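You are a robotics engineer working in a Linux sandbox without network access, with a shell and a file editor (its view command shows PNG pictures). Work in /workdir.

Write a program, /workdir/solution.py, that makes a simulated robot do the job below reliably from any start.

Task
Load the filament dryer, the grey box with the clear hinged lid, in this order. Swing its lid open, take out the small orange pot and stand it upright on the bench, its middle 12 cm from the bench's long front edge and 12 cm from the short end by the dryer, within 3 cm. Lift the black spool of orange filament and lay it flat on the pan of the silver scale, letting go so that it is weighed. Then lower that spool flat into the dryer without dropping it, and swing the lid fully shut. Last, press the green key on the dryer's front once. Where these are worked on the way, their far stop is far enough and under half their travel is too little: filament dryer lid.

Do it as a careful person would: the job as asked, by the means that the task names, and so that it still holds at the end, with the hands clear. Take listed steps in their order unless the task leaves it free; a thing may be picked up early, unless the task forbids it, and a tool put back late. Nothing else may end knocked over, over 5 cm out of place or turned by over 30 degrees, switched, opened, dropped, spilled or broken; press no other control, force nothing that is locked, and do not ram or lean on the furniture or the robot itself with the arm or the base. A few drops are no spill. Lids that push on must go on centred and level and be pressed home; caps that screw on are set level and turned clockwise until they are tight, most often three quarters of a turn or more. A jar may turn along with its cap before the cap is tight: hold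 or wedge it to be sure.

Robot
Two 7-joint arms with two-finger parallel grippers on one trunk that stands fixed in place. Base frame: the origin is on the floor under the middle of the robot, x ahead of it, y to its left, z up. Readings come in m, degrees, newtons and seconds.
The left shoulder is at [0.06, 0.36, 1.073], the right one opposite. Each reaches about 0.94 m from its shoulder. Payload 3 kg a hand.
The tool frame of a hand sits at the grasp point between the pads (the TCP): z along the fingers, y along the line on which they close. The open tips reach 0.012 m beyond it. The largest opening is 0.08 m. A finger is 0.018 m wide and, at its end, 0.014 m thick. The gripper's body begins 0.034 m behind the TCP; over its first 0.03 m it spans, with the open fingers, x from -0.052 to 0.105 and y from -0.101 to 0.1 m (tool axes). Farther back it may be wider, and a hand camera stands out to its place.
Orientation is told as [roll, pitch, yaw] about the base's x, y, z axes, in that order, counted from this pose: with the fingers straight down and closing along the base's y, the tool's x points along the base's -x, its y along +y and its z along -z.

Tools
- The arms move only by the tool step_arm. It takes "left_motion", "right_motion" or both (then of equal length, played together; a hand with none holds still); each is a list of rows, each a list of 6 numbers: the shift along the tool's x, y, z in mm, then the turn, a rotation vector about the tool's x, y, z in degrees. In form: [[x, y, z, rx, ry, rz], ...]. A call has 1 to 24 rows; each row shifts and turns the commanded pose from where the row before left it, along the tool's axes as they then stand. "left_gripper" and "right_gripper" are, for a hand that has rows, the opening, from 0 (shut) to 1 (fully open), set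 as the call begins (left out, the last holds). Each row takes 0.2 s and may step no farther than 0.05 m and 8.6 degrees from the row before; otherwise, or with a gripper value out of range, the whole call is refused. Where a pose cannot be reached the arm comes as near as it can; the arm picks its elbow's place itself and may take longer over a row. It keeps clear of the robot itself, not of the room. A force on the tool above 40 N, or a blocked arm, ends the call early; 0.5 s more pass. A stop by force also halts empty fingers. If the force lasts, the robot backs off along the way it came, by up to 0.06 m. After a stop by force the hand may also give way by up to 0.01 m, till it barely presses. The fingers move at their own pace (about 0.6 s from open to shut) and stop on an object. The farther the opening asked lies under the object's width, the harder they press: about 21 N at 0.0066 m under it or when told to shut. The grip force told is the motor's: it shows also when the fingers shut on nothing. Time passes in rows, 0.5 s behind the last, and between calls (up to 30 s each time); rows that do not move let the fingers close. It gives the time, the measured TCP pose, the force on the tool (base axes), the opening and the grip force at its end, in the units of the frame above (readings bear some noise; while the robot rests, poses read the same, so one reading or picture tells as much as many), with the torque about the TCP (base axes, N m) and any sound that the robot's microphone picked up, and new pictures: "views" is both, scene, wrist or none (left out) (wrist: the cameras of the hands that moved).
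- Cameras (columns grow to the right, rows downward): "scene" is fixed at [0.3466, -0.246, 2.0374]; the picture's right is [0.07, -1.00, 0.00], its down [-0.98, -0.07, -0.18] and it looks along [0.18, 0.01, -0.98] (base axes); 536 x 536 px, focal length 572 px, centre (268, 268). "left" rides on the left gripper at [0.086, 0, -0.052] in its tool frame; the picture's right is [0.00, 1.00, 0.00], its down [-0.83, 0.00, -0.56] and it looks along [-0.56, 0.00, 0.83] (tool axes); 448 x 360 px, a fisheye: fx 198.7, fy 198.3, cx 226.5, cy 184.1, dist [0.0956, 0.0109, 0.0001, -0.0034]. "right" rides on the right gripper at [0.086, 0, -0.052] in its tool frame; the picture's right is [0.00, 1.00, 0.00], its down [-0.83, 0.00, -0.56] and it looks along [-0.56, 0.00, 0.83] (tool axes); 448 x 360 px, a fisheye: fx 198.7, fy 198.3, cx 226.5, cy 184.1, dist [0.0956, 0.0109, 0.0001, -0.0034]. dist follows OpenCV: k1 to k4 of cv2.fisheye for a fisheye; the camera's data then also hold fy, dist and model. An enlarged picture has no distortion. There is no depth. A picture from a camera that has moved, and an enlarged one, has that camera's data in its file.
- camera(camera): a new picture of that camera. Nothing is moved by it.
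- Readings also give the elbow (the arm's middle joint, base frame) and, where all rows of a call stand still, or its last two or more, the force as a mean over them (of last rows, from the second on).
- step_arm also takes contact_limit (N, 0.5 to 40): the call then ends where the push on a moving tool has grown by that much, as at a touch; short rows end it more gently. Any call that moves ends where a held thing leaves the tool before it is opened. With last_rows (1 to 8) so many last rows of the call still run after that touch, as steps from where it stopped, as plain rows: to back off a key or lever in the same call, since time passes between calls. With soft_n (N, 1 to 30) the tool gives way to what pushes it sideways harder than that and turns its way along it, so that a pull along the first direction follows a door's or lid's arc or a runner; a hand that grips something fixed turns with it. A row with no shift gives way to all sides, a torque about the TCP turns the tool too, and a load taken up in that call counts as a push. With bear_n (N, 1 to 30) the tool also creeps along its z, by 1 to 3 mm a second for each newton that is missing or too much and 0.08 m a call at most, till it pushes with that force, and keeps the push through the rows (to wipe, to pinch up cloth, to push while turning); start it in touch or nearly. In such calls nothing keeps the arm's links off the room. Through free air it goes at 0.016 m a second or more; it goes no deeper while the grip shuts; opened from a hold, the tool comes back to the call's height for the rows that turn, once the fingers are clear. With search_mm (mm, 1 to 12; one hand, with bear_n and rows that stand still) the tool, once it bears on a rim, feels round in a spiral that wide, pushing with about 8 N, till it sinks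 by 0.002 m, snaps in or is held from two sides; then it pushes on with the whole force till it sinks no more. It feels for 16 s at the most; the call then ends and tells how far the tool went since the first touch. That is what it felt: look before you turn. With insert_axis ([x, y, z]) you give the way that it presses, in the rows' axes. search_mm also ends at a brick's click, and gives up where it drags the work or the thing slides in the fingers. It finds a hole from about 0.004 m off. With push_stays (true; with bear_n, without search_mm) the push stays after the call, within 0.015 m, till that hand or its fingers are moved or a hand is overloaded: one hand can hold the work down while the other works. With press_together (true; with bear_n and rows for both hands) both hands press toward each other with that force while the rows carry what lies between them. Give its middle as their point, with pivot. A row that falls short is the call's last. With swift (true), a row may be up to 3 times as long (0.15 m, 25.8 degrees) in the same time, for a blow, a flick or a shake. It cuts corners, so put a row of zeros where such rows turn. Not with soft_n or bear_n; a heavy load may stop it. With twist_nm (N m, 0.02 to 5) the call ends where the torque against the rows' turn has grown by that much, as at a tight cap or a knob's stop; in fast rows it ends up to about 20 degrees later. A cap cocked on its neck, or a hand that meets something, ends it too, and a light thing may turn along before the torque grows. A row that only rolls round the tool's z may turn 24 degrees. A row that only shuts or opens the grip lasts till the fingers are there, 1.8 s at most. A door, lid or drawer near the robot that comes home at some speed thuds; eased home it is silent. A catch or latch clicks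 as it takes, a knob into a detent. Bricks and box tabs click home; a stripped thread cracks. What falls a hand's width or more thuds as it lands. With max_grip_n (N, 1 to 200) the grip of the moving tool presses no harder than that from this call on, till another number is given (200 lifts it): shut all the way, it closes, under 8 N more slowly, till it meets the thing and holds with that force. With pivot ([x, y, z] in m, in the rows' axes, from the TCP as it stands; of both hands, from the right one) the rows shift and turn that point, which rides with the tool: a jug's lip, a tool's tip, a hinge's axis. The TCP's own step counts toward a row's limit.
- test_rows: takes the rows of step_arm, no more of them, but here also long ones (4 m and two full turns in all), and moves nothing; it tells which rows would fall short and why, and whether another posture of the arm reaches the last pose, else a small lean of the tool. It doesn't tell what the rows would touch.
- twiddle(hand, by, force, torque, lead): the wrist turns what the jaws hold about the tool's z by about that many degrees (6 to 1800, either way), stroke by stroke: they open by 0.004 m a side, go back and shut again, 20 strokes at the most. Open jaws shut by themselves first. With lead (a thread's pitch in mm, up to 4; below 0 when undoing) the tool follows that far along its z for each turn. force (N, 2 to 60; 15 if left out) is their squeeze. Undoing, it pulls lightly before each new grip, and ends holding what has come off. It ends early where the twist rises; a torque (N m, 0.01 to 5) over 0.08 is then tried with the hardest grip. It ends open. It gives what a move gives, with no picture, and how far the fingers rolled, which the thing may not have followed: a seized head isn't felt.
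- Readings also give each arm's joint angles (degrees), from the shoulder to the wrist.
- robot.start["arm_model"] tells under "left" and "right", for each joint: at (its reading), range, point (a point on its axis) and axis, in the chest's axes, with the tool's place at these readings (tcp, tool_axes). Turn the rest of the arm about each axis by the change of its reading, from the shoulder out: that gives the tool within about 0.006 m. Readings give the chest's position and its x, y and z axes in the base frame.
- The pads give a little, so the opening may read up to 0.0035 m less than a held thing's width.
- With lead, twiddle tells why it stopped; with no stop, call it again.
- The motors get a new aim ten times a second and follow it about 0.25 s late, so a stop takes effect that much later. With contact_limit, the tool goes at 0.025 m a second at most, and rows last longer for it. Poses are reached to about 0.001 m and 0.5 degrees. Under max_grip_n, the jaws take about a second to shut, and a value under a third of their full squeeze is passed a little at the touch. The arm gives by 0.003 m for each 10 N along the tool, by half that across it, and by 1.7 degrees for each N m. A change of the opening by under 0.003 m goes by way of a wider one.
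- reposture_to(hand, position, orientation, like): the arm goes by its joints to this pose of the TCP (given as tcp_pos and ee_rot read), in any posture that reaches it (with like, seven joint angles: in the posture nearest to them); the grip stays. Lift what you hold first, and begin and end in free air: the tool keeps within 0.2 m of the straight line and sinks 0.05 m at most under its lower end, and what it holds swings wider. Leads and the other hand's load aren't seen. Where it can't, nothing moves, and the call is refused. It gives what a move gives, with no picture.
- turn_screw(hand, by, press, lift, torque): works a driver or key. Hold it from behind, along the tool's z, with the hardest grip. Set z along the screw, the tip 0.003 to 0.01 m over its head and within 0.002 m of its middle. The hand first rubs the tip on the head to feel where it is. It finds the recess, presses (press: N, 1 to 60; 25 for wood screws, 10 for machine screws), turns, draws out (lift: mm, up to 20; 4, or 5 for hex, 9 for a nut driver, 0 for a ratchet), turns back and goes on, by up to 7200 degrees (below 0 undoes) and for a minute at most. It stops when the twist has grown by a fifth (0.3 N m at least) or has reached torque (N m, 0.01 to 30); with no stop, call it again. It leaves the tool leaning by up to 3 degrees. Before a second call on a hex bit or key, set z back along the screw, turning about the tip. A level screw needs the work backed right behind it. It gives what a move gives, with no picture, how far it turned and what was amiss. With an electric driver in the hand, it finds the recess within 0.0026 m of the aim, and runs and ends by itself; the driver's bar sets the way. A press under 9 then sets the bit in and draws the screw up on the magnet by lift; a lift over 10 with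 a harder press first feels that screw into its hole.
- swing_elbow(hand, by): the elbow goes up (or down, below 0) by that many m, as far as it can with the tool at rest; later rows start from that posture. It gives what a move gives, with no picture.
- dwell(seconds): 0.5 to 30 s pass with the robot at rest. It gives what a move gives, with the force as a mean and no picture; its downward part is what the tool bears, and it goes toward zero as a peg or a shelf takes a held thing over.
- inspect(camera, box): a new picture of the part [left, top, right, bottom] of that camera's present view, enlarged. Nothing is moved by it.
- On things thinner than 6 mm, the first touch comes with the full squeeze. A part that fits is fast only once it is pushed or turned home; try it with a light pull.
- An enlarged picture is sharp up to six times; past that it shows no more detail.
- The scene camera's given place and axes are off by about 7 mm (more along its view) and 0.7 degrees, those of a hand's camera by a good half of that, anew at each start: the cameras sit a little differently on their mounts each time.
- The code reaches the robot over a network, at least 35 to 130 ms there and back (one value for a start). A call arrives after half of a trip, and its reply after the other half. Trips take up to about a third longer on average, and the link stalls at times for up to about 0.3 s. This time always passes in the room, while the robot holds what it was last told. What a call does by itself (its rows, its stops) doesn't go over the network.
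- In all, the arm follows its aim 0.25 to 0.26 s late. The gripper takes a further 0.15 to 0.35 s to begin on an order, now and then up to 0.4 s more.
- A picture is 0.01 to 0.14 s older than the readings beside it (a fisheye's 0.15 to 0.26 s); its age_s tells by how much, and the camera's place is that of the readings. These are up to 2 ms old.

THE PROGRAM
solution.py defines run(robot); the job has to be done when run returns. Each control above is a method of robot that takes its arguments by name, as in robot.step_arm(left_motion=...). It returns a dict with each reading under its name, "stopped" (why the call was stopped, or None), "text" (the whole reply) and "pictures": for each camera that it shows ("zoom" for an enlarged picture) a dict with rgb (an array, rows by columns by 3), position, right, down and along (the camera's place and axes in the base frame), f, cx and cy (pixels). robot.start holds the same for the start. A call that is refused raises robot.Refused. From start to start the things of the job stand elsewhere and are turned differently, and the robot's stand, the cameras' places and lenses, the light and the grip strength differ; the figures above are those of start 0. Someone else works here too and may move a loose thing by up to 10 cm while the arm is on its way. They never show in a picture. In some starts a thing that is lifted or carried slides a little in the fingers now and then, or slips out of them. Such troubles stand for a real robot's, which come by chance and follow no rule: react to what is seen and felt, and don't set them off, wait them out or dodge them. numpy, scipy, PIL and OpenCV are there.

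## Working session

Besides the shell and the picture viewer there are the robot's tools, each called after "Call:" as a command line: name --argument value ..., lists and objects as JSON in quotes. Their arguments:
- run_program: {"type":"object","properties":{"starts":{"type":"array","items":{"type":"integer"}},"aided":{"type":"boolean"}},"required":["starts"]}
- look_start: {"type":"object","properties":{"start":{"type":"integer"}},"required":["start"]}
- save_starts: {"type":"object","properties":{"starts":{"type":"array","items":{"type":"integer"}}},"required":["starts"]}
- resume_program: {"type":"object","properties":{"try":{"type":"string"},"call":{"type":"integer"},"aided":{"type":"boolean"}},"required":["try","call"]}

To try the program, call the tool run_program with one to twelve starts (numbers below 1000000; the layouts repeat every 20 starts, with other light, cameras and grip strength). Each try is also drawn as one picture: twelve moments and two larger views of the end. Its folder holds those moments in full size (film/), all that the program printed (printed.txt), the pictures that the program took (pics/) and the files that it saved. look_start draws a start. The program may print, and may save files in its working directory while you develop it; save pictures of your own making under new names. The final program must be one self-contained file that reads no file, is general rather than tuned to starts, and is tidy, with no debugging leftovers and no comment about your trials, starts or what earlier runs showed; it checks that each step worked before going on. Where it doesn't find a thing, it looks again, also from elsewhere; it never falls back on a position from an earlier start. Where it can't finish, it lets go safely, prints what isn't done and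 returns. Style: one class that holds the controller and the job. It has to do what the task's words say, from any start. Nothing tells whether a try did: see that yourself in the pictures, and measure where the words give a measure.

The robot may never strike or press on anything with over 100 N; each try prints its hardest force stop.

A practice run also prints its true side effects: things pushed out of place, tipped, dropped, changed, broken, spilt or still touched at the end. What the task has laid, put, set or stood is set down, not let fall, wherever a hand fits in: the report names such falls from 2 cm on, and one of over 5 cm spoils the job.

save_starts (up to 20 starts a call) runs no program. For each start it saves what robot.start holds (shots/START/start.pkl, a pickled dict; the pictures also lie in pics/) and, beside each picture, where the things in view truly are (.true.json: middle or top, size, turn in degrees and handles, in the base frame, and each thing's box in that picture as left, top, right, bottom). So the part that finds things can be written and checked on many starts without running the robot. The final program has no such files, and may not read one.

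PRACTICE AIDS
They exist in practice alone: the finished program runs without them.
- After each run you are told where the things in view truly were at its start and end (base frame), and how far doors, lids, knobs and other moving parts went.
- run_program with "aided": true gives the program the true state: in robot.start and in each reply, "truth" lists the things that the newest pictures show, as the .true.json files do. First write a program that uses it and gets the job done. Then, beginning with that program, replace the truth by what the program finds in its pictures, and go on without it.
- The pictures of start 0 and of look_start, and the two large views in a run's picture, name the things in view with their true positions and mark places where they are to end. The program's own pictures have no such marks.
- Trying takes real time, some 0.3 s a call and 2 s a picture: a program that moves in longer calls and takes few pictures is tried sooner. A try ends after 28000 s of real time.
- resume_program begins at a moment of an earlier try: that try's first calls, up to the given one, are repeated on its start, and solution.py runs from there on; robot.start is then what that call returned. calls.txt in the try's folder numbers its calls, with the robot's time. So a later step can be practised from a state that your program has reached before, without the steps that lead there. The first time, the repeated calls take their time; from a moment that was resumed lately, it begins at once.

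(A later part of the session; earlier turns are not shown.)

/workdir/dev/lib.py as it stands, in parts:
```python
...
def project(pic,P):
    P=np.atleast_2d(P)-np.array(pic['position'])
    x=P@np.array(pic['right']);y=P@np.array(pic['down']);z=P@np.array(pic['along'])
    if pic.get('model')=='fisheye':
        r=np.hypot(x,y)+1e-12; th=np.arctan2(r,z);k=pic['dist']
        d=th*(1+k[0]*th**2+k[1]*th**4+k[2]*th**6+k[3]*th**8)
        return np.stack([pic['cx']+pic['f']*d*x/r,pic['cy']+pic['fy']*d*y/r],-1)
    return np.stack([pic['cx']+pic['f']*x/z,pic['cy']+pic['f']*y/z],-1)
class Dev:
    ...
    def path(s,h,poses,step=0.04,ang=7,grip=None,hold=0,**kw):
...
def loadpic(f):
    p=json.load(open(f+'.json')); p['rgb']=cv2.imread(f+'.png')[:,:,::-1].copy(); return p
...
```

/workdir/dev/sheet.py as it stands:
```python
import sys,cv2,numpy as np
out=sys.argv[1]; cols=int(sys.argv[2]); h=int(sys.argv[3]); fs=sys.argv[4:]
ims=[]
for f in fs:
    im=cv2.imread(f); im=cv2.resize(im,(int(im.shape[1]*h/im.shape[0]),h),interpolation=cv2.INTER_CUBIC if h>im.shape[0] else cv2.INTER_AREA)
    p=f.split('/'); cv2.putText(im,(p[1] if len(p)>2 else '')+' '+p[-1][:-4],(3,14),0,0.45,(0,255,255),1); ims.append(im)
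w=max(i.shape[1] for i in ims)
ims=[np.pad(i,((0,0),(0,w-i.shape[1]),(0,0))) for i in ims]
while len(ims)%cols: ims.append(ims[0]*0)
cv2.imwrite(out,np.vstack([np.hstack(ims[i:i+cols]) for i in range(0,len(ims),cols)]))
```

```bash
cd /workdir; for s in 9 0; do tail -3 runs/026_start$s/log.txt | cut -c1-420; done; echo; tail -14 runs/026_start14/log.txt | cut -c1-260; echo; tail -16 runs/026_start19/log.txt | cut -c1-260; echo; sed -n 12,34p runs/026_start9/log.txt | cut -c1-220;  echo; sed -n 12,34p runs/026_start14/log.txt | cut -c1-220
```

```text
44 stand_pot>set_fingers step_arm r t=91.6 p=[0.4097, -0.098, 0.8108] F=[-0.2, -0.1, 0.1] T=[-0.01, 0.04, -0.01] w=0.08/0.0 q=[8, 17, 18, 150, -57, 3, -136] 
45 stand_pot step_arm r t=93.0 p=[0.4087, -0.0994, 0.8716] F=[-0.2, -1.4, 0.7] T=[0.03, -0.02, 0.04] w=0.08/0.0 q=[-21, 4, 55, 157, -14, 9, -170] 
46 stand_pot>find_pot>travel step_arm r t=95.9 p=[0.3199, -0.1351, 0.9819] F=[0.4, 0.4, -0.1] T=[0.01, -0.03, 0.04] w=0.08/0.2 q=[-2, -73, 73, 174, 85, 44, -195] ['right hand out of reach, approached as far as the arm can: row 9 (row 9: joint 4 at its end (1 is at the shoulder); short by 0.008 m and 3.0 degrees)']
37 stand_pot>set_fingers step_arm r t=81.3 p=[0.3751, -0.0641, 0.8129] F=[0.3, -1.0, 0.9] T=[-0.04, -0.01, 0.04] w=0.0803/0.0 q=[19, 15, 14, 152, -51, 2, -140] 
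38 stand_pot step_arm r t=82.8 p=[0.375, -0.0643, 0.8724] F=[0.4, -0.4, 0.1] T=[0.05, 0.05, -0.02] w=0.0803/0.0 q=[-7, 2, 48, 158, -8, 9, -174] 
39 stand_pot>find_pot>travel step_arm r t=85.8 p=[0.2922, -0.1076, 0.9797] F=[-0.4, 0.3, -0.9] T=[0.0, -0.03, 0.03] w=0.0803/0.0 q=[1, -82, 76, 174, 89, 54, -196] ['right hand out of reach, approached as far as the arm can: row 9 (row 9: joint 4 at its end (1 is at the shoulder); short by 0.009 m and 3.0 degrees)']

96 load_spool>carry_spool>find_spool>travel step_arm r t=185.6 p=[0.8157, -0.4009, 1.0238] F=[-0.3, 0.3, -0.4] T=[-0.01, 0.03, -0.02] w=0.0802/0.0 q=[-134, -44, 123, 96, 42, 32, -172] 
97 load_spool>carry_spool>find_spool>zoom>snap camera
98 load_spool>carry_spool>find_spool>zoom inspect
99 shut_lid>find_dryer>travel step_arm r t=187.6 p=[0.7559, -0.3782, 1.0479] F=[-0.2, -0.2, 0.6] T=[-0.01, 0.02, 0.04] w=0.0802/0.1 q=[-120, -33, 117, 114, 43, 17, -175] 
100 shut_lid>find_dryer>zoom>snap camera
101 shut_lid>find_dryer>zoom inspect
102 shut_lid>travel step_arm r t=192.8 p=[0.8379, -0.544, 1.0368] F=[0.1, 0.4, -0.4] T=[-0.02, 0.0, -0.01] w=0.0397/0.0 q=[-135, -99, 92, 98, 29, -9, -110] 
103 shut_lid>find_lid_angle>snap camera
104 shut_lid step_arm r t=193.9 p=[0.8772, -0.5825, 1.0408] F=[0.1, 0.3, 0.0] T=[0.0, 0.0, 0.0] w=0.0397/0.1 q=[-146, -99, 88, 86, 18, -6, -98] 
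105 shut_lid>settle step_arm r t=194.9 p=[0.8765, -0.584, 1.0442] F=[-0.1, 0.3, 0.7] T=[0.01, -0.01, 0.05] w=0.0397/0.0 q=[-146, -98, 88, 86, 17, -6, -99] 
106 shut_lid>settle step_arm r t=195.9 p=[0.8765, -0.5836, 1.0432] F=[0.2, -0.3, 0.7] T=[0.01, 0.03, -0.03] w=0.0397/0.1 q=[-146, -98, 88, 86, 17, -6, -99] 
107 shut_lid step_arm r t=197.5 p=[0.8931, -0.5998, 1.0466] F=[-0.8, 0.5, -0.8] T=[0.03, -0.01, -0.03] w=0.0397/0.0 q=[-150, -98, 87, 79, 17, -4, -98] 
108 shut_lid>set_fingers step_arm r t=203.7 p=[0.8928, -0.6006, 1.046] F=[-1.6, -2.0, -0.4] T=[-0.03, 0.05, -0.02] w=0.0028/14.0 q=[-150, -98, 87, 79, 17, -4, -98] 
109 shut_lid step_arm r t=210.5 p=[0.8321, -0.5397, 1.0123] F=[-4.6, 0.0, 3.4] T=[-0.1, 0.01, -0.1] w=0.0028/14.4 q=[-137, -80, 111, 88, -98, 52, -4] ["stopped in row 11 (right hand): the force on the tool changed by as much as was asked; the commanded pose no

13 find_dryer>zoom>snap camera
14 find_dryer>zoom inspect
15 open_lid>travel step_arm r t=21.9 p=[0.7905, -0.3245, 0.9136] F=[-0.1, 0.1, -1.0] T=[-0.03, 0.03, -0.01] w=0.0601/0.0 q=[20, 36, -16, 100, -59, 30, -167] 
16 open_lid>settle step_arm r t=22.8 p=[0.791, -0.3238, 0.9136] F=[0.2, 0.3, -0.3] T=[0.01, 0.0, -0.03] w=0.0601/0.0 q=[20, 36, -16, 99, -59, 30, -167] 
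17 open_lid step_arm r t=25.2 p=[0.8024, -0.3354, 0.8724] F=[0.6, 0.8, -0.2] T=[0.0, 0.01, 0.03] w=0.0601/0.1 q=[19, 42, -17, 96, -60, 28, -165] 
18 open_lid>settle step_arm r t=26.2 p=[0.804, -0.3362, 0.8713] F=[-0.6, 0.0, -0.3] T=[0.0, 0.0, 0.02] w=0.0601/0.0 q=[18, 43, -17, 95, -60, 28, -165] 
19 open_lid>settle step_arm r t=27.1 p=[0.8041, -0.3369, 0.8719] F=[-0.6, -0.7, 0.1] T=[-0.01, -0.02, 0.02] w=0.0601/0.0 q=[19, 42, -17, 95, -61, 27, -164] 
20 open_lid>settle step_arm r t=28.2 p=[0.8027, -0.3363, 0.8732] F=[0.3, -0.8, 0.0] T=[0.01, -0.02, 0.02] w=0.0601/0.0 q=[18, 42, -17, 96, -60, 28, -165] 
21 open_lid>follow_lid step_arm r t=36.2 p=[0.861, -0.3934, 0.9956] F=[-0.8, 0.3, -0.4] T=[-0.03, 0.0, -0.02] w=0.0595/0.0 q=[14, 39, -17, 86, -61, 32, -174] 
22 open_lid>follow_lid step_arm r t=37.2 p=[0.8662, -0.3987, 1.0015] F=[-0.4, 0.1, -0.5] T=[-0.01, -0.03, 0.04] w=0.0596/0.1 q=[14, 40, -17, 84, -61, 32, -174] 
23 open_lid>follow_lid>set_fingers step_arm r t=39.4 p=[0.8659, -0.3984, 1.0014] F=[-0.8, 1.0, -0.5] T=[-0.02, -0.03, -0.03] w=0.0127/0.4 q=[14, 40, -17, 84, -61, 32, -174] 
24 open_lid>follow_lid step_arm r t=41.3 p=[0.8598, -0.3923, 1.0065] F=[-0.8, -0.2, -0.7] T=[0.02, 0.03, -0.02] w=0.0128/1.0 q=[31, 44, -35, 88, -91, 37, -138] 
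25 open_lid>follow_lid>set_fingers step_arm r t=42.9 p=[0.8597, -0.392, 1.0064] F=[-0.2, 0.8, -0.4] T=[0.03, 0.06, -0.02] w=0.0202/0.4 q=[31, 44, -35, 88, -90, 37, -138] 
26 open_lid>follow_lid step_arm r t=44.3 p=[0.8575, -0.3891, 1.0092] F=[0.3, 0.4, 0.1] T=[-0.02, 0.03, -0.01] w=0.0202/0.2 q=[36, 48, -39, 89, -99, 45, -127] 
27 open_lid>follow_lid>set_fingers step_arm r t=46.3 p=[0.8572, -0.3887, 1.009] F=[-1.2, 0.9, -1.3] T=[0.03, 0.0, 0.0] w=0.0504/0.5 q=[36, 48, -39, 89, -99, 45, -128] 
28 open_lid>follow_lid step_arm r t=49.8 p=[0.8381, -0.4263, 1.0309] F=[-0.3, -0.7, -1.2] T=[0.02, 0.03, -0.04] w=0.0504/1.4 q=[35, 42, -41, 94, -102, 40, -126] ["stopped in row 5 (right hand): the force on the tool changed by as much as was asked; the command

12 find_dryer>travel step_arm r t=16.8 p=[0.7573, -0.4407, 1.0501] F=[0.3, -0.7, -0.3] T=[-0.02, 0.01, 0.0] w=0.08/0.0 q=[8, 16, -16, 115, -26, 14, -126] 
13 find_dryer>zoom>snap camera
14 find_dryer>zoom inspect
15 open_lid>travel step_arm r t=22.5 p=[0.7914, -0.395, 0.9124] F=[0.4, 0.9, 0.5] T=[-0.03, 0.02, -0.01] w=0.0597/0.0 q=[15, 36, -19, 101, -62, 24, -168] 
16 open_lid>settle step_arm r t=23.6 p=[0.7903, -0.3948, 0.9127] F=[-0.9, 0.3, -0.5] T=[-0.02, 0.0, -0.02] w=0.0597/0.0 q=[15, 36, -18, 101, -61, 24, -170] 
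17 open_lid step_arm r t=26.1 p=[0.8026, -0.4065, 0.8733] F=[-0.7, 0.0, 1.1] T=[0.01, 0.0, 0.03] w=0.0597/0.0 q=[14, 42, -19, 97, -62, 22, -167] 
18 open_lid>settle step_arm r t=27.2 p=[0.8037, -0.4074, 0.8722] F=[0.1, 0.4, 0.2] T=[0.0, -0.05, 0.01] w=0.0597/0.1 q=[14, 42, -19, 96, -63, 22, -166] 
19 open_lid>follow_lid step_arm r t=35.3 p=[0.8623, -0.4656, 0.9929] F=[-0.3, -1.0, -0.6] T=[0.03, -0.02, -0.05] w=0.0599/0.0 q=[8, 40, -18, 85, -61, 26, -176] 
20 open_lid>follow_lid step_arm r t=36.3 p=[0.8669, -0.4711, 0.9998] F=[-0.3, 0.1, 0.1] T=[-0.03, 0.0, 0.02] w=0.0599/0.0 q=[8, 40, -18, 84, -62, 26, -177] 
21 open_lid>follow_lid>set_fingers step_arm r t=38.3 p=[0.8665, -0.4708, 0.9998] F=[-0.7, 0.8, -0.7] T=[-0.04, 0.04, -0.02] w=0.0127/0.8 q=[8, 40, -18, 84, -62, 26, -176] 
22 open_lid>follow_lid step_arm r t=40.3 p=[0.8597, -0.4648, 1.0051] F=[-0.3, -0.1, -1.9] T=[0.0, 0.01, 0.0] w=0.0128/0.5 q=[27, 46, -39, 87, -95, 30, -134] 
23 open_lid>follow_lid>set_fingers step_arm r t=42.1 p=[0.8595, -0.4645, 1.0049] F=[-0.8, 0.6, -0.8] T=[0.0, 0.0, 0.0] w=0.0201/0.2 q=[27, 46, -39, 87, -95, 30, -134] 
24 open_lid>follow_lid step_arm r t=43.5 p=[0.8578, -0.4621, 1.0071] F=[-0.5, 0.2, -1.3] T=[-0.02, 0.04, 0.03] w=0.0201/0.4 q=[32, 49, -43, 88, -103, 39, -122] 
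25 open_lid>follow_lid>set_fingers step_arm r t=45.4 p=[0.8576, -0.4616, 1.0069] F=[-0.3, 1.1, -0.5] T=[0.04, 0.04, 0.02] w=0.0503/0.6 q=[32, 49, -43, 88, -103, 39, -122] 
26 open_lid>follow_lid step_arm r t=55.1 p=[0.7998, -0.5839, 1.0317] F=[-1.0, -0.6, -0.3] T=[0.02, 0.0, 0.01] w=0.0498/0.1 q=[16, 35, -35, 98, -122, 32, -27] 
27 open_lid>follow_lid step_arm r t=61.0 p=[0.8908, -0.6732, 1.0455] F=[0.8, -0.4, -0.1] T=[0.07, -0.03, 0.04] w=0.0498/0.1 q=[0, 55, -32, 63, -113, 24, -36] 
28 open_lid>back_off step_arm r t=62.8 p=[0.8429, -0.6256, 1.0479] F=[-0.2, -0.1, -0.2] T=[0.04, -0.02, -0.02] w=0.0498/0.0 q=[11, 43, -35, 84, -122, 30, -27] 
29 open_lid>find_lid_angle>snap camera
30 stand_pot>find_pot>travel step_arm r t=66.2 p=[0.7917, -0.444, 0.9941] F=[0.0, -0.1, 0.4] T=[-0.02, 0.01, -0.01] w=0.0498/0.2 q=[-12, 26, 5, 104, -36, 20, -121] 
31 stand_pot>find_pot>zoom>snap camera
32 stand_pot>find_pot>zoom inspect
33 stand_pot>travel step_arm r t=69.6 p=[0.8776, -0.4818, 0.885] F=[0.5, -0.6, 1.0] T=[0.0, -0.01, 0.03] w=0.08/0.0 q=[-20, 62, 20, 55, -22, 54, -172] 
34 stand_pot>settle step_arm r t=70.6 p=[0.8765, -0.4816, 0.8867] F=[0.2, 0.7, -0.4] T=[0.01, 0.02, -0.04] w=0.08/0.0 q=[-20, 62, 21, 56, -22, 54, -172] 

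12 find_dryer>travel step_arm r t=16.7 p=[0.7541, -0.3798, 1.0473] F=[-0.4, -0.2, 0.0] T=[-0.02, 0.01, 0.02] w=0.0799/0.1 q=[15, 16, -19, 116, -26, 12, -125] 
13 find_dryer>zoom>snap camera
14 find_dryer>zoom inspect
15 open_lid>travel step_arm r t=22.1 p=[0.7905, -0.3231, 0.9149] F=[0.5, 0.5, 0.3] T=[0.03, 0.02, 0.03] w=0.0598/0.0 q=[23, 36, -19, 100, -57, 29, -168] 
16 open_lid>settle step_arm r t=23.1 p=[0.7903, -0.323, 0.9128] F=[-0.1, 0.0, -0.9] T=[-0.04, 0.01, -0.02] w=0.0598/0.2 q=[22, 37, -19, 100, -57, 29, -168] 
17 open_lid>settle step_arm r t=24.1 p=[0.7914, -0.3236, 0.9126] F=[0.2, -0.9, -0.1] T=[0.03, 0.02, 0.01] w=0.0598/0.0 q=[22, 37, -19, 99, -57, 30, -168] 
18 open_lid>settle step_arm r t=25.1 p=[0.7904, -0.3244, 0.9136] F=[0.4, 0.3, 0.3] T=[0.01, 0.0, -0.04] w=0.0598/0.0 q=[23, 36, -20, 100, -58, 29, -167] 
19 open_lid step_arm r t=27.5 p=[0.8034, -0.3378, 0.8716] F=[-0.2, 0.8, -0.5] T=[-0.01, -0.01, 0.0] w=0.0598/0.1 q=[21, 43, -20, 96, -59, 26, -165] 
20 open_lid>settle step_arm r t=28.4 p=[0.8031, -0.3363, 0.8731] F=[0.2, -0.7, -0.7] T=[0.03, 0.02, 0.0] w=0.0598/0.1 q=[21, 43, -19, 96, -58, 26, -166] 
21 open_lid>settle step_arm r t=29.4 p=[0.8037, -0.3356, 0.8724] F=[0.4, 0.5, 0.0] T=[0.02, 0.01, 0.04] w=0.0598/0.0 q=[21, 43, -20, 96, -58, 26, -166] 
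22 open_lid>settle step_arm r t=30.4 p=[0.8034, -0.3369, 0.8726] F=[-0.2, 1.4, 0.2] T=[-0.03, 0.0, -0.01] w=0.0598/0.0 q=[21, 43, -20, 96, -58, 26, -166] 
23 open_lid>follow_lid step_arm r t=38.5 p=[0.8615, -0.3941, 0.9936] F=[-0.4, 0.6, -1.4] T=[0.0, 0.01, -0.04] w=0.0599/0.1 q=[18, 40, -22, 86, -57, 30, -175] 
24 open_lid>follow_lid step_arm r t=39.5 p=[0.8671, -0.3993, 0.9998] F=[-1.2, -0.6, -1.7] T=[0.06, 0.03, 0.01] w=0.0599/0.0 q=[17, 41, -22, 84, -58, 30, -175] 
25 open_lid>follow_lid>set_fingers step_arm r t=41.7 p=[0.8669, -0.3988, 0.9998] F=[-1.2, 1.0, -0.6] T=[-0.02, -0.02, -0.02] w=0.0135/0.6 q=[17, 41, -22, 84, -58, 30, -175] 
26 open_lid>follow_lid step_arm r t=43.7 p=[0.8593, -0.3929, 1.0062] F=[-0.4, 0.3, -0.5] T=[0.02, 0.0, 0.0] w=0.0135/0.2 q=[34, 46, -40, 88, -88, 35, -138] 
27 open_lid>follow_lid>set_fingers step_arm r t=45.2 p=[0.8591, -0.3927, 1.006] F=[-1.1, 1.1, -0.3] T=[0.02, 0.04, -0.01] w=0.0206/0.4 q=[34, 46, -40, 88, -87, 35, -139] 
28 open_lid>follow_lid step_arm r t=46.6 p=[0.8568, -0.3906, 1.008] F=[-0.3, -0.2, 0.5] T=[0.01, -0.01, 0.01] w=0.0206/1.0 q=[40, 51, -46, 89, -95, 41, -127] 
29 open_lid>follow_lid>set_fingers step_arm r t=48.5 p=[0.8567, -0.3902, 1.0079] F=[-0.5, 1.6, -1.1] T=[0.05, 0.04, -0.03] w=0.0497/0.5 q=[40, 51, -46, 89, -94, 41, -127] 
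30 open_lid>follow_lid step_arm r t=58.2 p=[0.8, -0.5113, 1.0331] F=[-0.2, 0.4, 0.0] T=[-0.04, -0.03, 0.04] w=0.0496/0.0 q=[29, 35, -42, 101, -113, 34, -32] 
31 open_lid>follow_lid step_arm r t=64.2 p=[0.8919, -0.6024, 1.0471] F=[0.5, 0.4, -0.7] T=[-0.01, 0.0, 0.04] w=0.0496/0.3 q=[11, 53, -38, 71, -107, 27, -37] 
32 open_lid>back_off step_arm r t=66.0 p=[0.8425, -0.5522, 1.0493] F=[-0.5, -0.2, 0.0] T=[-0.02, 0.02, 0.02] w=0.0496/0.1 q=[24, 43, -43, 89, -113, 32, -30] 
33 open_lid>find_lid_angle>snap camera
34 stand_pot>find_pot>travel step_arm r t=69.3 p=[0.7866, -0.3836, 0.9964] F=[0.1, -0.2, 1.0] T=[0.05, 0.04, -0.02] w=0.0496/0.0 q=[-4, 25, 1, 107, -33, 18, -123] 
```

```bash
cd /workdir; grep step_arm runs/026_start14/log.txt | awk 'NR<8 || NR>28' | sed -e 's/F=.*w=/w=/' -e 's/step_arm//' | cut -c1-170; python3 - <<'E'
import pickle
s=pickle.load(open('shots/0/start.pkl','rb'))
print(s['arm_model']['right']); print(s['arm_model']['left'])
for i in range(20):
    s=pickle.load(open(f'shots/{i}/start.pkl','rb')); print(i,s['left_tcp_pos'],s['left_ee_rot'],s['left_joint angles'],s['right_tcp_pos'],s['right_ee_rot'],s['right_joint angles'])
E
```

```text
1 survey>move_both  r t=2.8 p=[0.4789, -0.2203, 1.1023] w=0.0799/0.1 q=[11, -14, 7, 127, 2, 76, -31] 
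4 survey>move_both  r t=6.1 p=[0.6196, -0.2601, 1.0733] w=0.0799/0.1 q=[14, -6, -4, 134, -1, 27, -99] 
7 survey>move_both  r t=9.8 p=[0.6598, -0.2006, 1.0934] w=0.0799/0.0 q=[17, 6, -3, 110, 0, 53, -170] 
11 park>travel  l t=13.5 p=[0.4791, 0.4008, 1.1529] w=0.0799/0.1 q=[19, -27, -21, 132, -9, 74, -112] 
12 find_dryer>travel  r t=16.7 p=[0.7541, -0.3798, 1.0473] w=0.0799/0.1 q=[15, 16, -19, 116, -26, 12, -125] 
15 open_lid>travel  r t=22.1 p=[0.7905, -0.3231, 0.9149] w=0.0598/0.0 q=[23, 36, -19, 100, -57, 29, -168] 
16 open_lid>settle  r t=23.1 p=[0.7903, -0.323, 0.9128] w=0.0598/0.2 q=[22, 37, -19, 100, -57, 29, -168] 
41 stand_pot>set_fingers  r t=79.1 p=[0.8766, -0.4087, 0.8453] w=0.068/9.7 q=[-13, 62, 17, 59, -19, 49, -172] 
42 stand_pot  r t=82.6 p=[0.7485, -0.2829, 0.938] w=0.068/9.7 q=[-13, 30, 22, 103, -20, 39, -157] 
43 stand_pot  r t=86.8 p=[0.4077, -0.027, 0.8496] w=0.068/10.4 q=[6, 14, 32, 147, -34, 11, -154] 
44 stand_pot>settle  r t=87.8 p=[0.4102, -0.0284, 0.8469] w=0.068/9.9 q=[6, 15, 32, 146, -35, 11, -154] 
45 stand_pot  r t=90.7 p=[0.4104, -0.0284, 0.8112] w=0.0677/8.8 q=[15, 21, 21, 144, -46, 7, -145] ["stopped in row 11 (right hand): the force on the tool changed by as mu
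46 stand_pot>set_fingers  r t=92.5 p=[0.4099, -0.0292, 0.8113] w=0.0799/0.0 q=[15, 21, 21, 144, -46, 7, -144] 
47 stand_pot  r t=93.9 p=[0.4093, -0.03, 0.8707] w=0.0799/0.1 q=[-2, 11, 41, 148, -26, 13, -161] 
48 stand_pot>find_pot>travel  r t=96.9 p=[0.3177, -0.0775, 0.9621] w=0.0799/0.1 q=[18, -26, 52, 172, 51, -2, -177] 
51 weigh_spool>find_scale>travel  r t=100.6 p=[0.7149, -0.0556, 0.9845] w=0.0799/0.2 q=[-111, -35, 134, 107, 30, 21, -167] 
54 weigh_spool>carry_spool>park>travel  r t=104.2 p=[0.4798, -0.4012, 1.1525] w=0.0799/0.1 q=[-58, -35, 42, 131, 24, 78, -141] 
55 weigh_spool>carry_spool>find_spool>travel  l t=107.2 p=[0.6629, 0.3135, 0.9918] w=0.0799/0.0 q=[24, 8, -22, 132, -31, 13, -123] 
58 weigh_spool>carry_spool>travel  l t=112.0 p=[0.6924, 0.3385, 0.8559] w=0.0799/0.1 q=[17, 32, -16, 108, 12, 41, -98] 
59 weigh_spool>carry_spool>settle  l t=113.0 p=[0.6935, 0.3394, 0.8572] w=0.0799/0.0 q=[17, 32, -16, 108, 12, 42, -98] 
60 weigh_spool>carry_spool>settle  l t=114.0 p=[0.6949, 0.3398, 0.8584] w=0.0799/0.1 q=[17, 32, -16, 108, 12, 42, -98] 
61 weigh_spool>carry_spool>settle  l t=115.0 p=[0.6943, 0.3387, 0.8575] w=0.0799/0.0 q=[16, 32, -15, 108, 13, 41, -98] 
63 weigh_spool>carry_spool  l t=117.1 p=[0.6946, 0.3385, 0.823] w=0.0799/0.1 q=[15, 36, -14, 108, 14, 38, -99] 
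64 weigh_spool>carry_spool>set_fingers  l t=118.9 p=[0.6945, 0.3384, 0.8232] w=0.0739/36.9 q=[15, 36, -14, 108, 14, 38, -99] 
65 weigh_spool>carry_spool  l t=121.0 p=[0.6947, 0.339, 0.8682] w=0.0739/36.8 q=[17, 31, -17, 108, 13, 43, -98] 
67 weigh_spool>carry_spool  l t=125.7 p=[0.7612, -0.0094, 0.8704] w=0.0739/37.0 q=[31, 62, -6, 51, 5, 67, -92] 
68 weigh_spool>carry_spool>settle  l t=127.4 p=[0.7637, -0.0129, 0.8678] w=0.0739/37.0 q=[30, 64, -6, 48, 5, 68, -92] 
69 weigh_spool>carry_spool>settle  l t=128.4 p=[0.7627, -0.0115, 0.8687] w=0.0739/37.4 q=[30, 64, -6, 48, 6, 69, -92] 
71 weigh_spool>carry_spool  l t=130.7 p=[0.7626, -0.0106, 0.8417] w=0.0739/36.9 q=[30, 65, -5, 49, 5, 66, -91] ["stopped in row 8 (left hand): the force on the tool chang
72 weigh_spool>carry_spool>set_fingers  l t=133.5 p=[0.7629, -0.0108, 0.842] w=0.0799/0.1 q=[30, 66, -5, 47, 5, 67, -91] 
73 weigh_spool>carry_spool  l t=135.1 p=[0.7623, -0.0111, 0.8812] w=0.0799/0.2 q=[30, 63, -5, 48, 5, 70, -91] 
74 weigh_spool>carry_spool>find_spool>travel  l t=139.9 p=[0.7254, -0.0227, 1.008] w=0.0799/0.0 q=[34, 31, -4, 95, -18, 27, -135] 
78 load_spool>carry_spool>park>travel  l t=146.5 p=[0.4811, 0.3992, 1.1541] w=0.0799/0.0 q=[11, -25, -14, 132, -6, 73, -114] 
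79 load_spool>carry_spool>find_spool>travel  r t=150.4 p=[0.7212, -0.05, 1.0082] w=0.0799/0.1 q=[-109, -35, 131, 104, 30, 24, -166] 
82 load_spool>carry_spool>travel  r t=155.0 p=[0.7616, -0.066, 0.8763] w=0.0799/0.1 q=[-129, -63, 133, 66, 44, 68, -108] 
83 load_spool>carry_spool>settle  r t=156.0 p=[0.7619, -0.0648, 0.8747] w=0.0799/0.0 q=[-130, -63, 133, 66, 45, 69, -108] 
84 load_spool>carry_spool>settle  r t=157.0 p=[0.7617, -0.0648, 0.876] w=0.0799/0.0 q=[-129, -63, 133, 66, 44, 68, -108] 
86 load_spool>carry_spool  r t=159.1 p=[0.7617, -0.0647, 0.8399] w=0.0799/0.1 q=[-131, -65, 136, 66, 44, 65, -108] 
87 load_spool>carry_spool>set_fingers  r t=160.9 p=[0.7612, -0.0649, 0.8397] w=0.0738/37.5 q=[-130, -65, 136, 66, 44, 65, -108] 
88 load_spool>carry_spool  r t=164.8 p=[0.7615, -0.0629, 0.9489] w=0.0737/36.8 q=[-129, -58, 131, 63, 41, 75, -106] 
90 load_spool>carry_spool  r t=170.5 p=[0.8396, -0.4326, 0.9483] w=0.0737/37.3 q=[-162, -64, 129, 52, 45, 80, -105] 
91 load_spool>carry_spool>settle  r t=171.5 p=[0.8415, -0.4326, 0.9493] w=0.0737/36.9 q=[-162, -65, 129, 50, 45, 81, -105] 
93 load_spool>carry_spool  r t=176.7 p=[0.8427, -0.4316, 0.856] w=0.0737/36.8 q=[-162, -71, 130, 53, 49, 72, -106] ["stopped in row 21 (right hand): the force on the tool
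94 load_spool>carry_spool>set_fingers  r t=179.2 p=[0.843, -0.4316, 0.8545] w=0.0802/0.2 q=[-162, -72, 131, 52, 49, 73, -106] 
95 load_spool>carry_spool  r t=180.8 p=[0.8429, -0.4315, 0.8941] w=0.0802/0.1 q=[-162, -69, 129, 52, 48, 76, -106] 
96 load_spool>carry_spool>find_spool>travel  r t=185.6 p=[0.8157, -0.4009, 1.0238] w=0.0802/0.0 q=[-134, -44, 123, 96, 42, 32, -172] 
99 shut_lid>find_dryer>travel  r t=187.6 p=[0.7559, -0.3782, 1.0479] w=0.0802/0.1 q=[-120, -33, 117, 114, 43, 17, -175] 
102 shut_lid>travel  r t=192.8 p=[0.8379, -0.544, 1.0368] w=0.0397/0.0 q=[-135, -99, 92, 98, 29, -9, -110] 
104 shut_lid  r t=193.9 p=[0.8772, -0.5825, 1.0408] w=0.0397/0.1 q=[-146, -99, 88, 86, 18, -6, -98] 
105 shut_lid>settle  r t=194.9 p=[0.8765, -0.584, 1.0442] w=0.0397/0.0 q=[-146, -98, 88, 86, 17, -6, -99] 
106 shut_lid>settle  r t=195.9 p=[0.8765, -0.5836, 1.0432] w=0.0397/0.1 q=[-146, -98, 88, 86, 17, -6, -99] 
107 shut_lid  r t=197.5 p=[0.8931, -0.5998, 1.0466] w=0.0397/0.0 q=[-150, -98, 87, 79, 17, -4, -98] 
108 shut_lid>set_fingers  r t=203.7 p=[0.8928, -0.6006, 1.046] w=0.0028/14.0 q=[-150, -98, 87, 79, 17, -4, -98] 
109 shut_lid  r t=210.5 p=[0.8321, -0.5397, 1.0123] w=0.0028/14.4 q=[-137, -80, 111, 88, -98, 52, -4] ["stopped in row 11 (right hand): the force on the tool changed by a
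{'at': [1.75, -38.02, 1.2, 123.98, 0.74, 94.05, 2.74], 'range': [[-164.0, 164.0], [-99.0, 99.0], [-164.0, 164.0], [6.0, 174.0], [-164.0, 164.0], [-33.0, 179.0], [-209.0, 119.0]], 'point': [[0.06, -0.36, 0.0], [0.06, -0.36, 0.0], [-0.1346, -0.366, 0.2489], [-0.0697, -0.3622, 0.2997], [0.3071, -0.343, 0.409], [0.3071, -0.343, 0.409], [0.395, -0.3388, 0.302]], 'axis': [[0.0, 0.0, 1.0], [-0.0306, 0.9995, 0.0], [-0.6157, -0.0188, 0.7878], [-0.0471, 0.9988, -0.0129], [0.9964, 0.0479, 0.0704], [-0.048, 0.9988, 0.0], [-0.0002, 0.0, -1.0]], 'slides': [False, False, False, False, False, False, False], 'tcp': [0.3949, -0.3388, 0.202], 'tool_axes': [[-1.0, -0.0003, 0.0002], [-0.0003, 1.0, 0.0], [-0.0002, 0.0, -1.0]]}
{'at': [38.16, -6.72, 7.16, 89.89, 0.84, 96.77, 45.38], 'range': [[-164.0, 164.0], [-99.0, 99.0], [-164.0, 164.0], [6.0, 174.0], [-164.0, 164.0], [-33.0, 179.0], [-209.0, 119.0]], 'point': [[0.06, 0.36, 0.0], [0.06, 0.36, 0.0], [0.0309, 0.3828, 0.3138], [0.0885, 0.3245, 0.3234], [0.3487, 0.0592, 0.4506], [0.3487, 0.0592, 0.4506], [0.4105, -0.0034, 0.3436]], 'axis': [[0.0, 0.0, -1.0], [0.6178, 0.7863, 0.0], [0.092, -0.0723, -0.9931], [0.7104, 0.7037, 0.0146], [-0.6976, 0.7067, -0.1179], [0.7117, 0.7025, 0.0], [0.0, 0.0, 1.0]], 'slides': [False, False, False, False, False, False, False], 'tcp': [0.4105, -0.0034, 0.2436], 'tool_axes': [[-1.0, -0.0002, 0.0], [-0.0002, 1.0, 0.0], [0.0, 0.0, -1.0]]}
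0 [0.4105, -0.0033, 1.3165] [0.0, 0.0, 0.0] [38.2, -6.7, 7.2, 89.9, 0.8, 96.8, 45.4] [0.395, -0.3387, 1.275] [0.0, 0.0, 0.0] [1.8, -38.0, 1.2, 124.0, 0.7, 94.0, 2.7]
1 [0.5579, 0.0447, 1.2447] [0.0, 0.0, 0.0] [29.9, 6.1, 2.6, 85.3, -0.3, 88.6, 32.5] [0.4471, -0.4366, 1.2364] [0.0, 0.0, 0.0] [-5.7, -29.3, -4.1, 123.4, -2.0, 85.9, -9.2]
2 [0.5573, 0.0541, 1.2668] [0.0, 0.0, 0.0] [29.3, 5.9, 2.5, 82.2, -0.3, 91.9, 31.8] [0.4674, -0.4704, 1.2351] [0.0, 0.0, 0.0] [-11.2, -24.5, -3.1, 119.7, -1.3, 84.8, -14.0]
3 [0.4105, -0.0065, 1.3093] [0.0, 0.0, 0.0] [37.5, -6.7, 8.0, 91.0, 0.9, 95.7, 45.6] [0.4171, -0.4246, 1.2384] [0.0, 0.0, 0.0] [-3.6, -34.9, -4.8, 127.2, -2.7, 87.6, -7.4]
4 [0.4852, 0.0069, 1.2914] [0.0, 0.0, 0.0] [33.2, 1.0, 6.6, 84.8, -0.1, 94.3, 39.8] [0.4707, -0.4882, 1.2362] [0.0, 0.0, 0.0] [-14.4, -23.1, -2.4, 118.2, -0.9, 84.8, -16.5]
5 [0.4843, 0.0273, 1.3015] [0.0, 0.0, 0.0] [32.9, -1.1, 5.1, 85.7, 0.1, 95.3, 38.0] [0.5141, -0.4132, 1.2312] [0.0, 0.0, 0.0] [-3.4, -18.5, -2.7, 114.9, -0.9, 83.6, -5.9]
6 [0.5754, 0.0752, 1.2501] [0.0, 0.0, 0.0] [20.2, 6.3, 9.5, 84.3, -1.0, 89.5, 29.6] [0.49, -0.4319, 1.3246] [0.0, 0.0, 0.0] [-4.8, -18.5, -3.7, 100.8, -1.2, 97.6, -8.4]
7 [0.5179, 0.0686, 1.2595] [0.0, 0.0, 0.0] [25.6, -2.4, 6.7, 93.7, 0.3, 88.7, 32.3] [0.3745, -0.3822, 1.296] [0.0, 0.0, 0.0] [5.2, -40.6, -5.5, 122.2, -3.6, 98.2, 0.5]
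8 [0.5705, 0.0529, 1.2258] [0.0, 0.0, 0.0] [7.9, 7.4, 25.2, 87.2, -3.1, 86.1, 33.1] [0.5034, -0.417, 1.2836] [0.0, 0.0, 0.0] [-3.3, -18.7, -3.2, 107.3, -1.0, 91.4, -6.4]
9 [0.5584, 0.0387, 1.2554] [0.0, 0.0, 0.0] [23.8, 7.4, 9.9, 82.1, -1.3, 90.6, 33.7] [0.4624, -0.4659, 1.2479] [0.0, 0.0, 0.0] [-11.2, -25.3, -2.8, 118.5, -1.2, 86.8, -13.6]
10 [0.4792, 0.0756, 1.2632] [0.0, 0.0, 0.0] [27.2, -8.9, 6.2, 100.4, 1.0, 88.5, 33.4] [0.4242, -0.3323, 1.2754] [0.0, 0.0, 0.0] [0.4, -33.0, 2.7, 120.4, 1.5, 92.6, 2.7]
11 [0.5599, -0.0094, 1.2311] [0.0, 0.0, 0.0] [17.6, 13.1, 22.3, 79.0, -4.9, 88.9, 39.4] [0.3878, -0.4294, 1.2869] [0.0, 0.0, 0.0] [-0.9, -37.9, -7.0, 121.8, -4.3, 95.9, -6.9]
12 [0.6087, 0.0467, 1.2255] [0.0, 0.0, 0.0] [25.6, 14.4, 5.0, 76.9, -1.2, 88.7, 30.5] [0.5152, -0.4309, 1.2526] [0.0, 0.0, 0.0] [-5.8, -17.4, -2.5, 110.6, -0.8, 86.7, -8.2]
13 [0.4104, -0.0174, 1.3122] [0.0, 0.0, 0.0] [39.0, -5.1, 7.6, 88.8, 0.7, 96.3, 46.6] [0.4804, -0.4331, 1.3226] [0.0, 0.0, 0.0] [-5.2, -20.2, -3.5, 102.7, -1.2, 97.4, -8.7]
14 [0.4847, 0.0197, 1.2837] [0.0, 0.0, 0.0] [32.8, -1.1, 5.8, 88.4, 0.1, 92.6, 38.7] [0.4588, -0.3312, 1.3231] [0.0, 0.0, 0.0] [-0.6, -24.7, 3.4, 106.6, 1.4, 98.1, 2.7]
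15 [0.5309, -0.0426, 1.2656] [0.0, 0.0, 0.0] [35.0, 13.8, 6.7, 71.8, -1.6, 94.5, 41.4] [0.4201, -0.4941, 1.3252] [0.0, 0.0, 0.0] [-12.6, -27.3, -5.4, 108.3, -2.5, 98.9, -17.8]
16 [0.5594, -0.002, 1.2472] [0.0, 0.0, 0.0] [33.4, 12.0, 3.0, 77.1, -0.6, 91.0, 36.3] [0.3454, -0.3932, 1.2814] [0.0, 0.0, 0.0] [3.7, -46.2, -5.8, 127.6, -4.3, 98.4, -1.0]
17 [0.5595, 0.005, 1.2393] [0.0, 0.0, 0.0] [33.3, 10.8, 2.4, 79.9, -0.5, 89.4, 35.7] [0.3961, -0.3284, 1.2971] [0.0, 0.0, 0.0] [0.3, -36.6, 3.2, 119.6, 1.9, 96.9, 3.1]
18 [0.5417, 0.0595, 1.2421] [0.0, 0.0, 0.0] [29.1, 1.7, 2.9, 91.2, -0.1, 87.1, 32.0] [0.461, -0.4091, 1.2861] [0.0, 0.0, 0.0] [-1.6, -26.0, -4.0, 113.4, -1.7, 92.6, -5.3]
19 [0.48, 0.0709, 1.268] [0.0, 0.0, 0.0] [27.2, -8.2, 6.7, 98.9, 1.0, 89.3, 33.8] [0.4833, -0.4693, 1.2492] [0.0, 0.0, 0.0] [-10.5, -21.6, -3.2, 115.0, -1.2, 86.5, -13.4]
```

```bash
cd /workdir; python3 dev/sheet.py /tmp/s.png 6 300 runs/026_start14/pics/*zoom.png runs/026_start9/pics/*zoom.png runs/026_start0/pics/*zoom.png runs/026_start19/pics/*zoom.png; ls runs/026_start14/pics | grep png | tr '\n' ' '
```

```text
000_left.png 000_right.png 000_scene.png 002_left.png 003_right.png 006_left.png 007_right.png 009_left.png 010_right.png 011_scene.png 015_right.png 016_zoom.png 041_right.png 044_right.png 045_zoom.png 062_right.png 063_zoom.png 066_right.png 067_zoom.png 071_left.png 072_zoom.png 078_left.png 083_left.png 088_left.png 094_left.png 095_zoom.png 101_right.png 102_zoom.png 106_right.png 111_right.png 115_right.png 121_right.png 122_zoom.png 124_right.png 125_zoom.png 128_right.png 
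```

View /tmp/s.png

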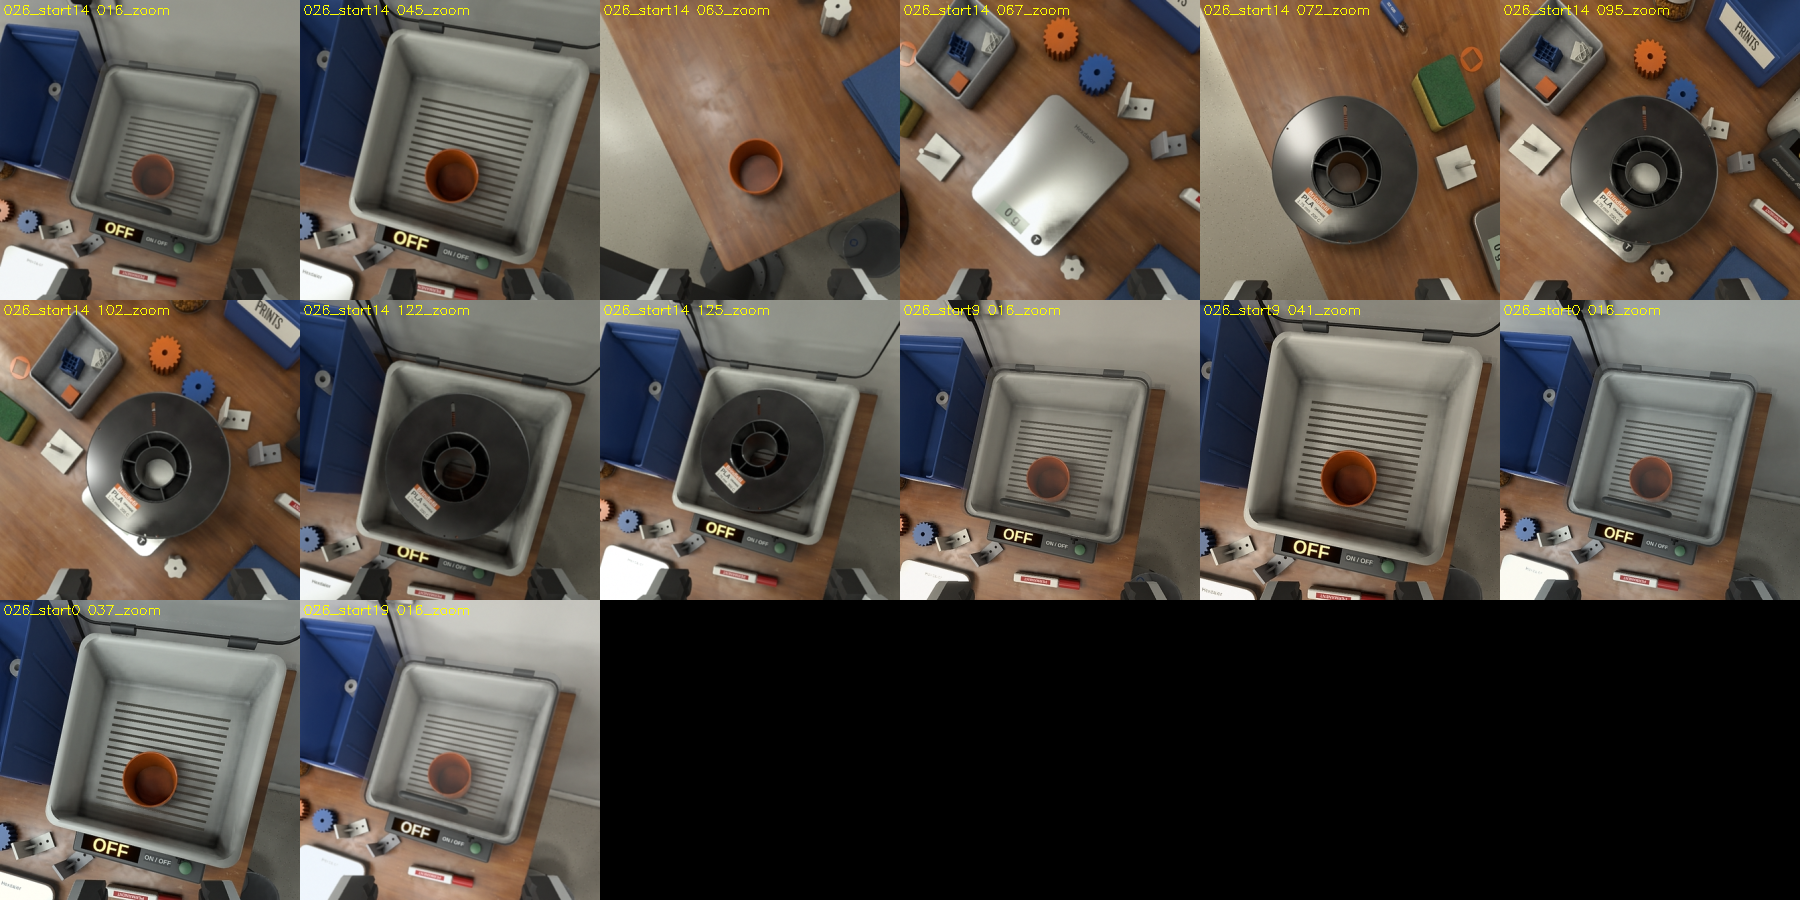

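```bash
cd /workdir; cat runs/026_start14/pics/003_right.json; echo; cat runs/026_start14/pics/016_zoom.json; echo; cat > dev/cal.py <<'E'
import sys,glob,time; sys.path.insert(0,'/workdir/dev')
from lib import *
from scipy.optimize import least_squares
def cam(p,e=np.zeros(6)):
    A=np.column_stack([p['right'],p['down'],p['along']])
    return np.array(p['position'])+A@e[:3], A@Rot.from_rotvec(e[3:]).as_matrix()
def fixed(p,e):
    o,A=cam(p,e); q=dict(p); q['position']=o; q['right'],q['down'],q['along']=A.T; return q
def feats(p,z=0.77,res=0.0015):
    c=np.array([0.7,0,z]); half=0.6; n=int(round(2*half/res)); g=(np.arange(n)-(n-1)/2)*res
    P=c+g[None,:,None]*np.array([1.,0,0])-g[:,None,None]*np.array([0,1.,0])
    uv=project(p,P.reshape(-1,3)).reshape(n,n,2).astype(np.float32)-0.5
    im=cv2.remap(cv2.cvtColor(p['rgb'],cv2.COLOR_RGB2GRAY),uv[...,0],uv[...,1],cv2.INTER_CUBIC)
    u,v=uv[...,0],uv[...,1]
    m=(u>8)&(u<440)&(v>8)&(v<225+75*(np.abs(u-226)<55))&(np.hypot(u-226,v-184)<225)&(np.linalg.norm(P-p['position'],axis=-1)<0.6)
    k,d=cv2.SIFT_create(contrastThreshold=0.008,enable_precise_upscale=True).detectAndCompute(im,m.astype(np.uint8))
    xy=np.array([q.pt for q in k]); Q=c+np.column_stack([(xy[:,0]-(n-1)/2)*res,-(xy[:,1]-(n-1)/2)*res,0*xy[:,0]])
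    o,A=cam(p); r=(Q-o)@A
    return r/np.linalg.norm(r,axis=1)[:,None],d
def calibrate(views,verbose=True,planar=True):
    F=[feats(p) for h,p in views]; pairs=[]
    for i in range(len(views)):
        for j in range(i):
            ms=[a for a,b in cv2.BFMatcher().knnMatch(F[i][1],F[j][1],k=2) if a.distance<0.8*b.distance]
            if ms: pairs.append((i,j,F[i][0][[m.queryIdx for m in ms]],F[j][0][[m.trainIdx for m in ms]]))
    def tri(x):
        E={'left':x[:6],'right':x[6:12]}; C=[cam(p,E[h]) for h,p in views]; gap=[];hz=[]
        for i,j,a,b in pairs:
            a=a@C[i][1].T; b=b@C[j][1].T; w=C[j][0]-C[i][0]; n=np.cross(a,b); s=np.linalg.norm(n,axis=1); n=n/s[:,None]
            t=np.einsum('ij,ij->i',np.cross(w,b),n)/s
            gap.append(n@w); hz.append(np.column_stack([C[i][0][2]+t*a[:,2]-0.5*(n@w)*-n[:,2],s]))
        return np.concatenate(gap),np.vstack(hz)
    x=np.zeros(13); g,hz=tri(x); ok=(abs(g)<0.015)&(hz[:,1]>0.15)&(abs(hz[:,0]-0.77)<0.25)
    x[12]=np.median(hz[ok,0])
    prior=np.r_[[0.004]*3,[0.007]*3,[0.004]*3,[0.007]*3]
    def res(x):
        g,hz=tri(x); r=[g[ok],x[:12]/prior*0.0005]
        if planar: r.append(((hz[:,0]-x[12])*hz[:,1]*0.7)[ok])
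        return np.concatenate(r)
    for sc in (0.003,0.0007):
        x=least_squares(res,x,loss='cauchy',f_scale=sc,x_scale=0.004).x
    g,hz=tri(x)
    if verbose:
        print('feat',[len(f[0]) for f in F],'matches',ok.sum(),'inl',(abs(g[ok])<0.001).sum(),'mad',np.median(abs(g[ok]))*1000,'z',x[12].round(4),'onplane',(abs(hz[ok,0]-x[12])<0.002).sum())
        print('  L',x[:3]*1000,np.degrees(x[3:6]),' R',x[6:9]*1000,np.degrees(x[9:12]))
    return x,hz[ok,0]
def survey(run):
    fs=sorted(glob.glob(f'/workdir/runs/{run}/pics/0[01]*.png'))
    return [(f[:-4].split('_')[-1],loadpic(f[:-4])) for f in fs if 0<int(f.split('/')[-1][:3])<=10]
if __name__=='__main__':
    for run in sys.argv[1:]:
        t=time.time(); V=survey(run); x,h=calibrate(V); calibrate(V,planar=False); print(run,time.time()-t, np.histogram(h,np.arange(0.75,0.79,0.002))[0])
        np.save(f'/workdir/runs/{run}/cal.npy',x)
E
python3 dev/cal.py 014_start13 026_start9 026_start0 026_start14 026_start19
```

```text
{"position": [0.4308, -0.2832, 1.1656], "right": [-0.7402, 0.6666, 0.0879], "down": [0.6316, 0.6446, 0.4306], "along": [0.2303, 0.3743, -0.8982], "f": 198.7, "cx": 226.5, "cy": 184.1, "fy": 198.3, "dist": [0.0956, 0.0109, 0.0001, -0.0034], "model": "fisheye", "age_s": 0.256}
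{"position": [0.7776, -0.4115, 1.1397], "right": [-0.4821, -0.8621, -0.1559], "down": [-0.8658, 0.496, -0.0657], "along": [0.1339, 0.1033, -0.9856], "f": 275.0, "cx": 225.0, "cy": 324.7, "age_s": 0.25}
feat [514, 896, 734, 950, 683, 1246] matches 378 inl 238 mad 0.5868916832375641 z 0.7628 onplane 100
  L [-1.2256  3.2498 13.9588] [ 0.264  -0.1783 -0.135 ]  R [-2.4344  3.2709 -8.6602] [-0.3667 -0.492  -0.28  ]
feat [514, 896, 734, 950, 683, 1246] matches 378 inl 238 mad 0.5828835531265795 z 0.769 onplane 12
  L [-1.7177  2.9594 14.2123] [ 0.2525 -0.1249 -0.1502]  R [-1.4865  2.3536 -7.7456] [-0.4484 -0.6    -0.3029]
014_start13 2.5054123401641846 [ 5  3  4  3  7 36 67 11 14  5  4  3  3  5 21 13  6  5 10  0]
feat [295, 1457, 440, 1404, 401, 1952] matches 437 inl 271 mad 0.5498801365039278 z 0.7572 onplane 158
  L [-0.1248  4.3112  3.748 ] [-0.0392 -0.3672  0.7304]  R [ 2.6071 -4.4864  3.2409] [-0.2892 -0.0405 -0.3055]
feat [295, 1457, 440, 1404, 401, 1952] matches 437 inl 276 mad 0.5406781793116243 z 0.7666 onplane 9
  L [-1.3863  2.4519  3.2561] [-0.2451 -0.1825  0.8525]  R [ 3.1056 -4.8565  3.7992] [-0.3174 -0.0986 -0.3266]
026_start9 2.3848776817321777 [  1  11  45 102  40  14   7   9   1   4   8  14  18  10   5  10   9   2   3   1]
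feat [1077, 1441, 1090, 1377, 1139, 2072] matches 541 inl 353 mad 0.5881840474402518 z 0.7566 onplane 126
  L [ 1.072   0.17   -0.9184] [0.1175 0.0881 0.0768]  R [-0.83   -3.9733  1.226 ] [ 0.1237 -0.2031 -0.2871]
feat [1077, 1441, 1090, 1377, 1139, 2072] matches 541 inl 355 mad 0.5783048288124075 z 0.7794 onplane 15
  L [ 1.1898 -0.0733 -0.5944] [0.0836 0.0677 0.05  ]  R [-0.3681 -4.6122  1.7804] [ 0.0481 -0.2543 -0.2884]
026_start0 2.7733685970306396 [ 6 22 61 73 15 19  5  9  4  8 10 24 11  7  3 11  1  0  4  4]
feat [1117, 772, 961, 797, 1013, 986] matches 474 inl 290 mad 0.7176759032926967 z 0.7683 onplane 85
  L [4.5782 2.5743 2.0195] [0.3064 0.0866 0.4148]  R [-3.9457 -1.3061 -5.9241] [-0.2411 -0.205  -0.0027]
feat [1117, 772, 961, 797, 1013, 986] matches 474 inl 309 mad 0.6053332397196549 z 0.7708 onplane 13
  L [ 4.1826 -1.2456  2.489 ] [0.296  0.0489 0.6721]  R [-3.0239  0.6634 -3.6813] [-0.2444 -0.3801  0.0888]
026_start14 2.59139084815979 [ 8 11  7  8 21 16  7 14 45 41 14 15 11  8  2  3 12 16 21  5]
feat [754, 765, 802, 903, 700, 1125] matches 414 inl 245 mad 0.6381324147216665 z 0.7591 onplane 106
  L [-1.3395  4.6909  6.5402] [-0.0973  0.261  -0.188 ]  R [ 0.3731 -0.0607  0.7188] [-0.067  -0.0471 -0.0678]
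feat [754, 765, 802, 903, 700, 1125] matches 414 inl 255 mad 0.5905666951364038 z 0.762 onplane 62
  L [-0.681   5.7095  6.6974] [-0.0345  0.185  -0.2838]  R [ 2.1402 -0.5857  1.9133] [-0.0922 -0.2635 -0.1328]
026_start19 2.3152244091033936 [ 3  5 13 38 75 25 13  6  3  7  7 13 17 10  8 11  8  4  3  2]
```

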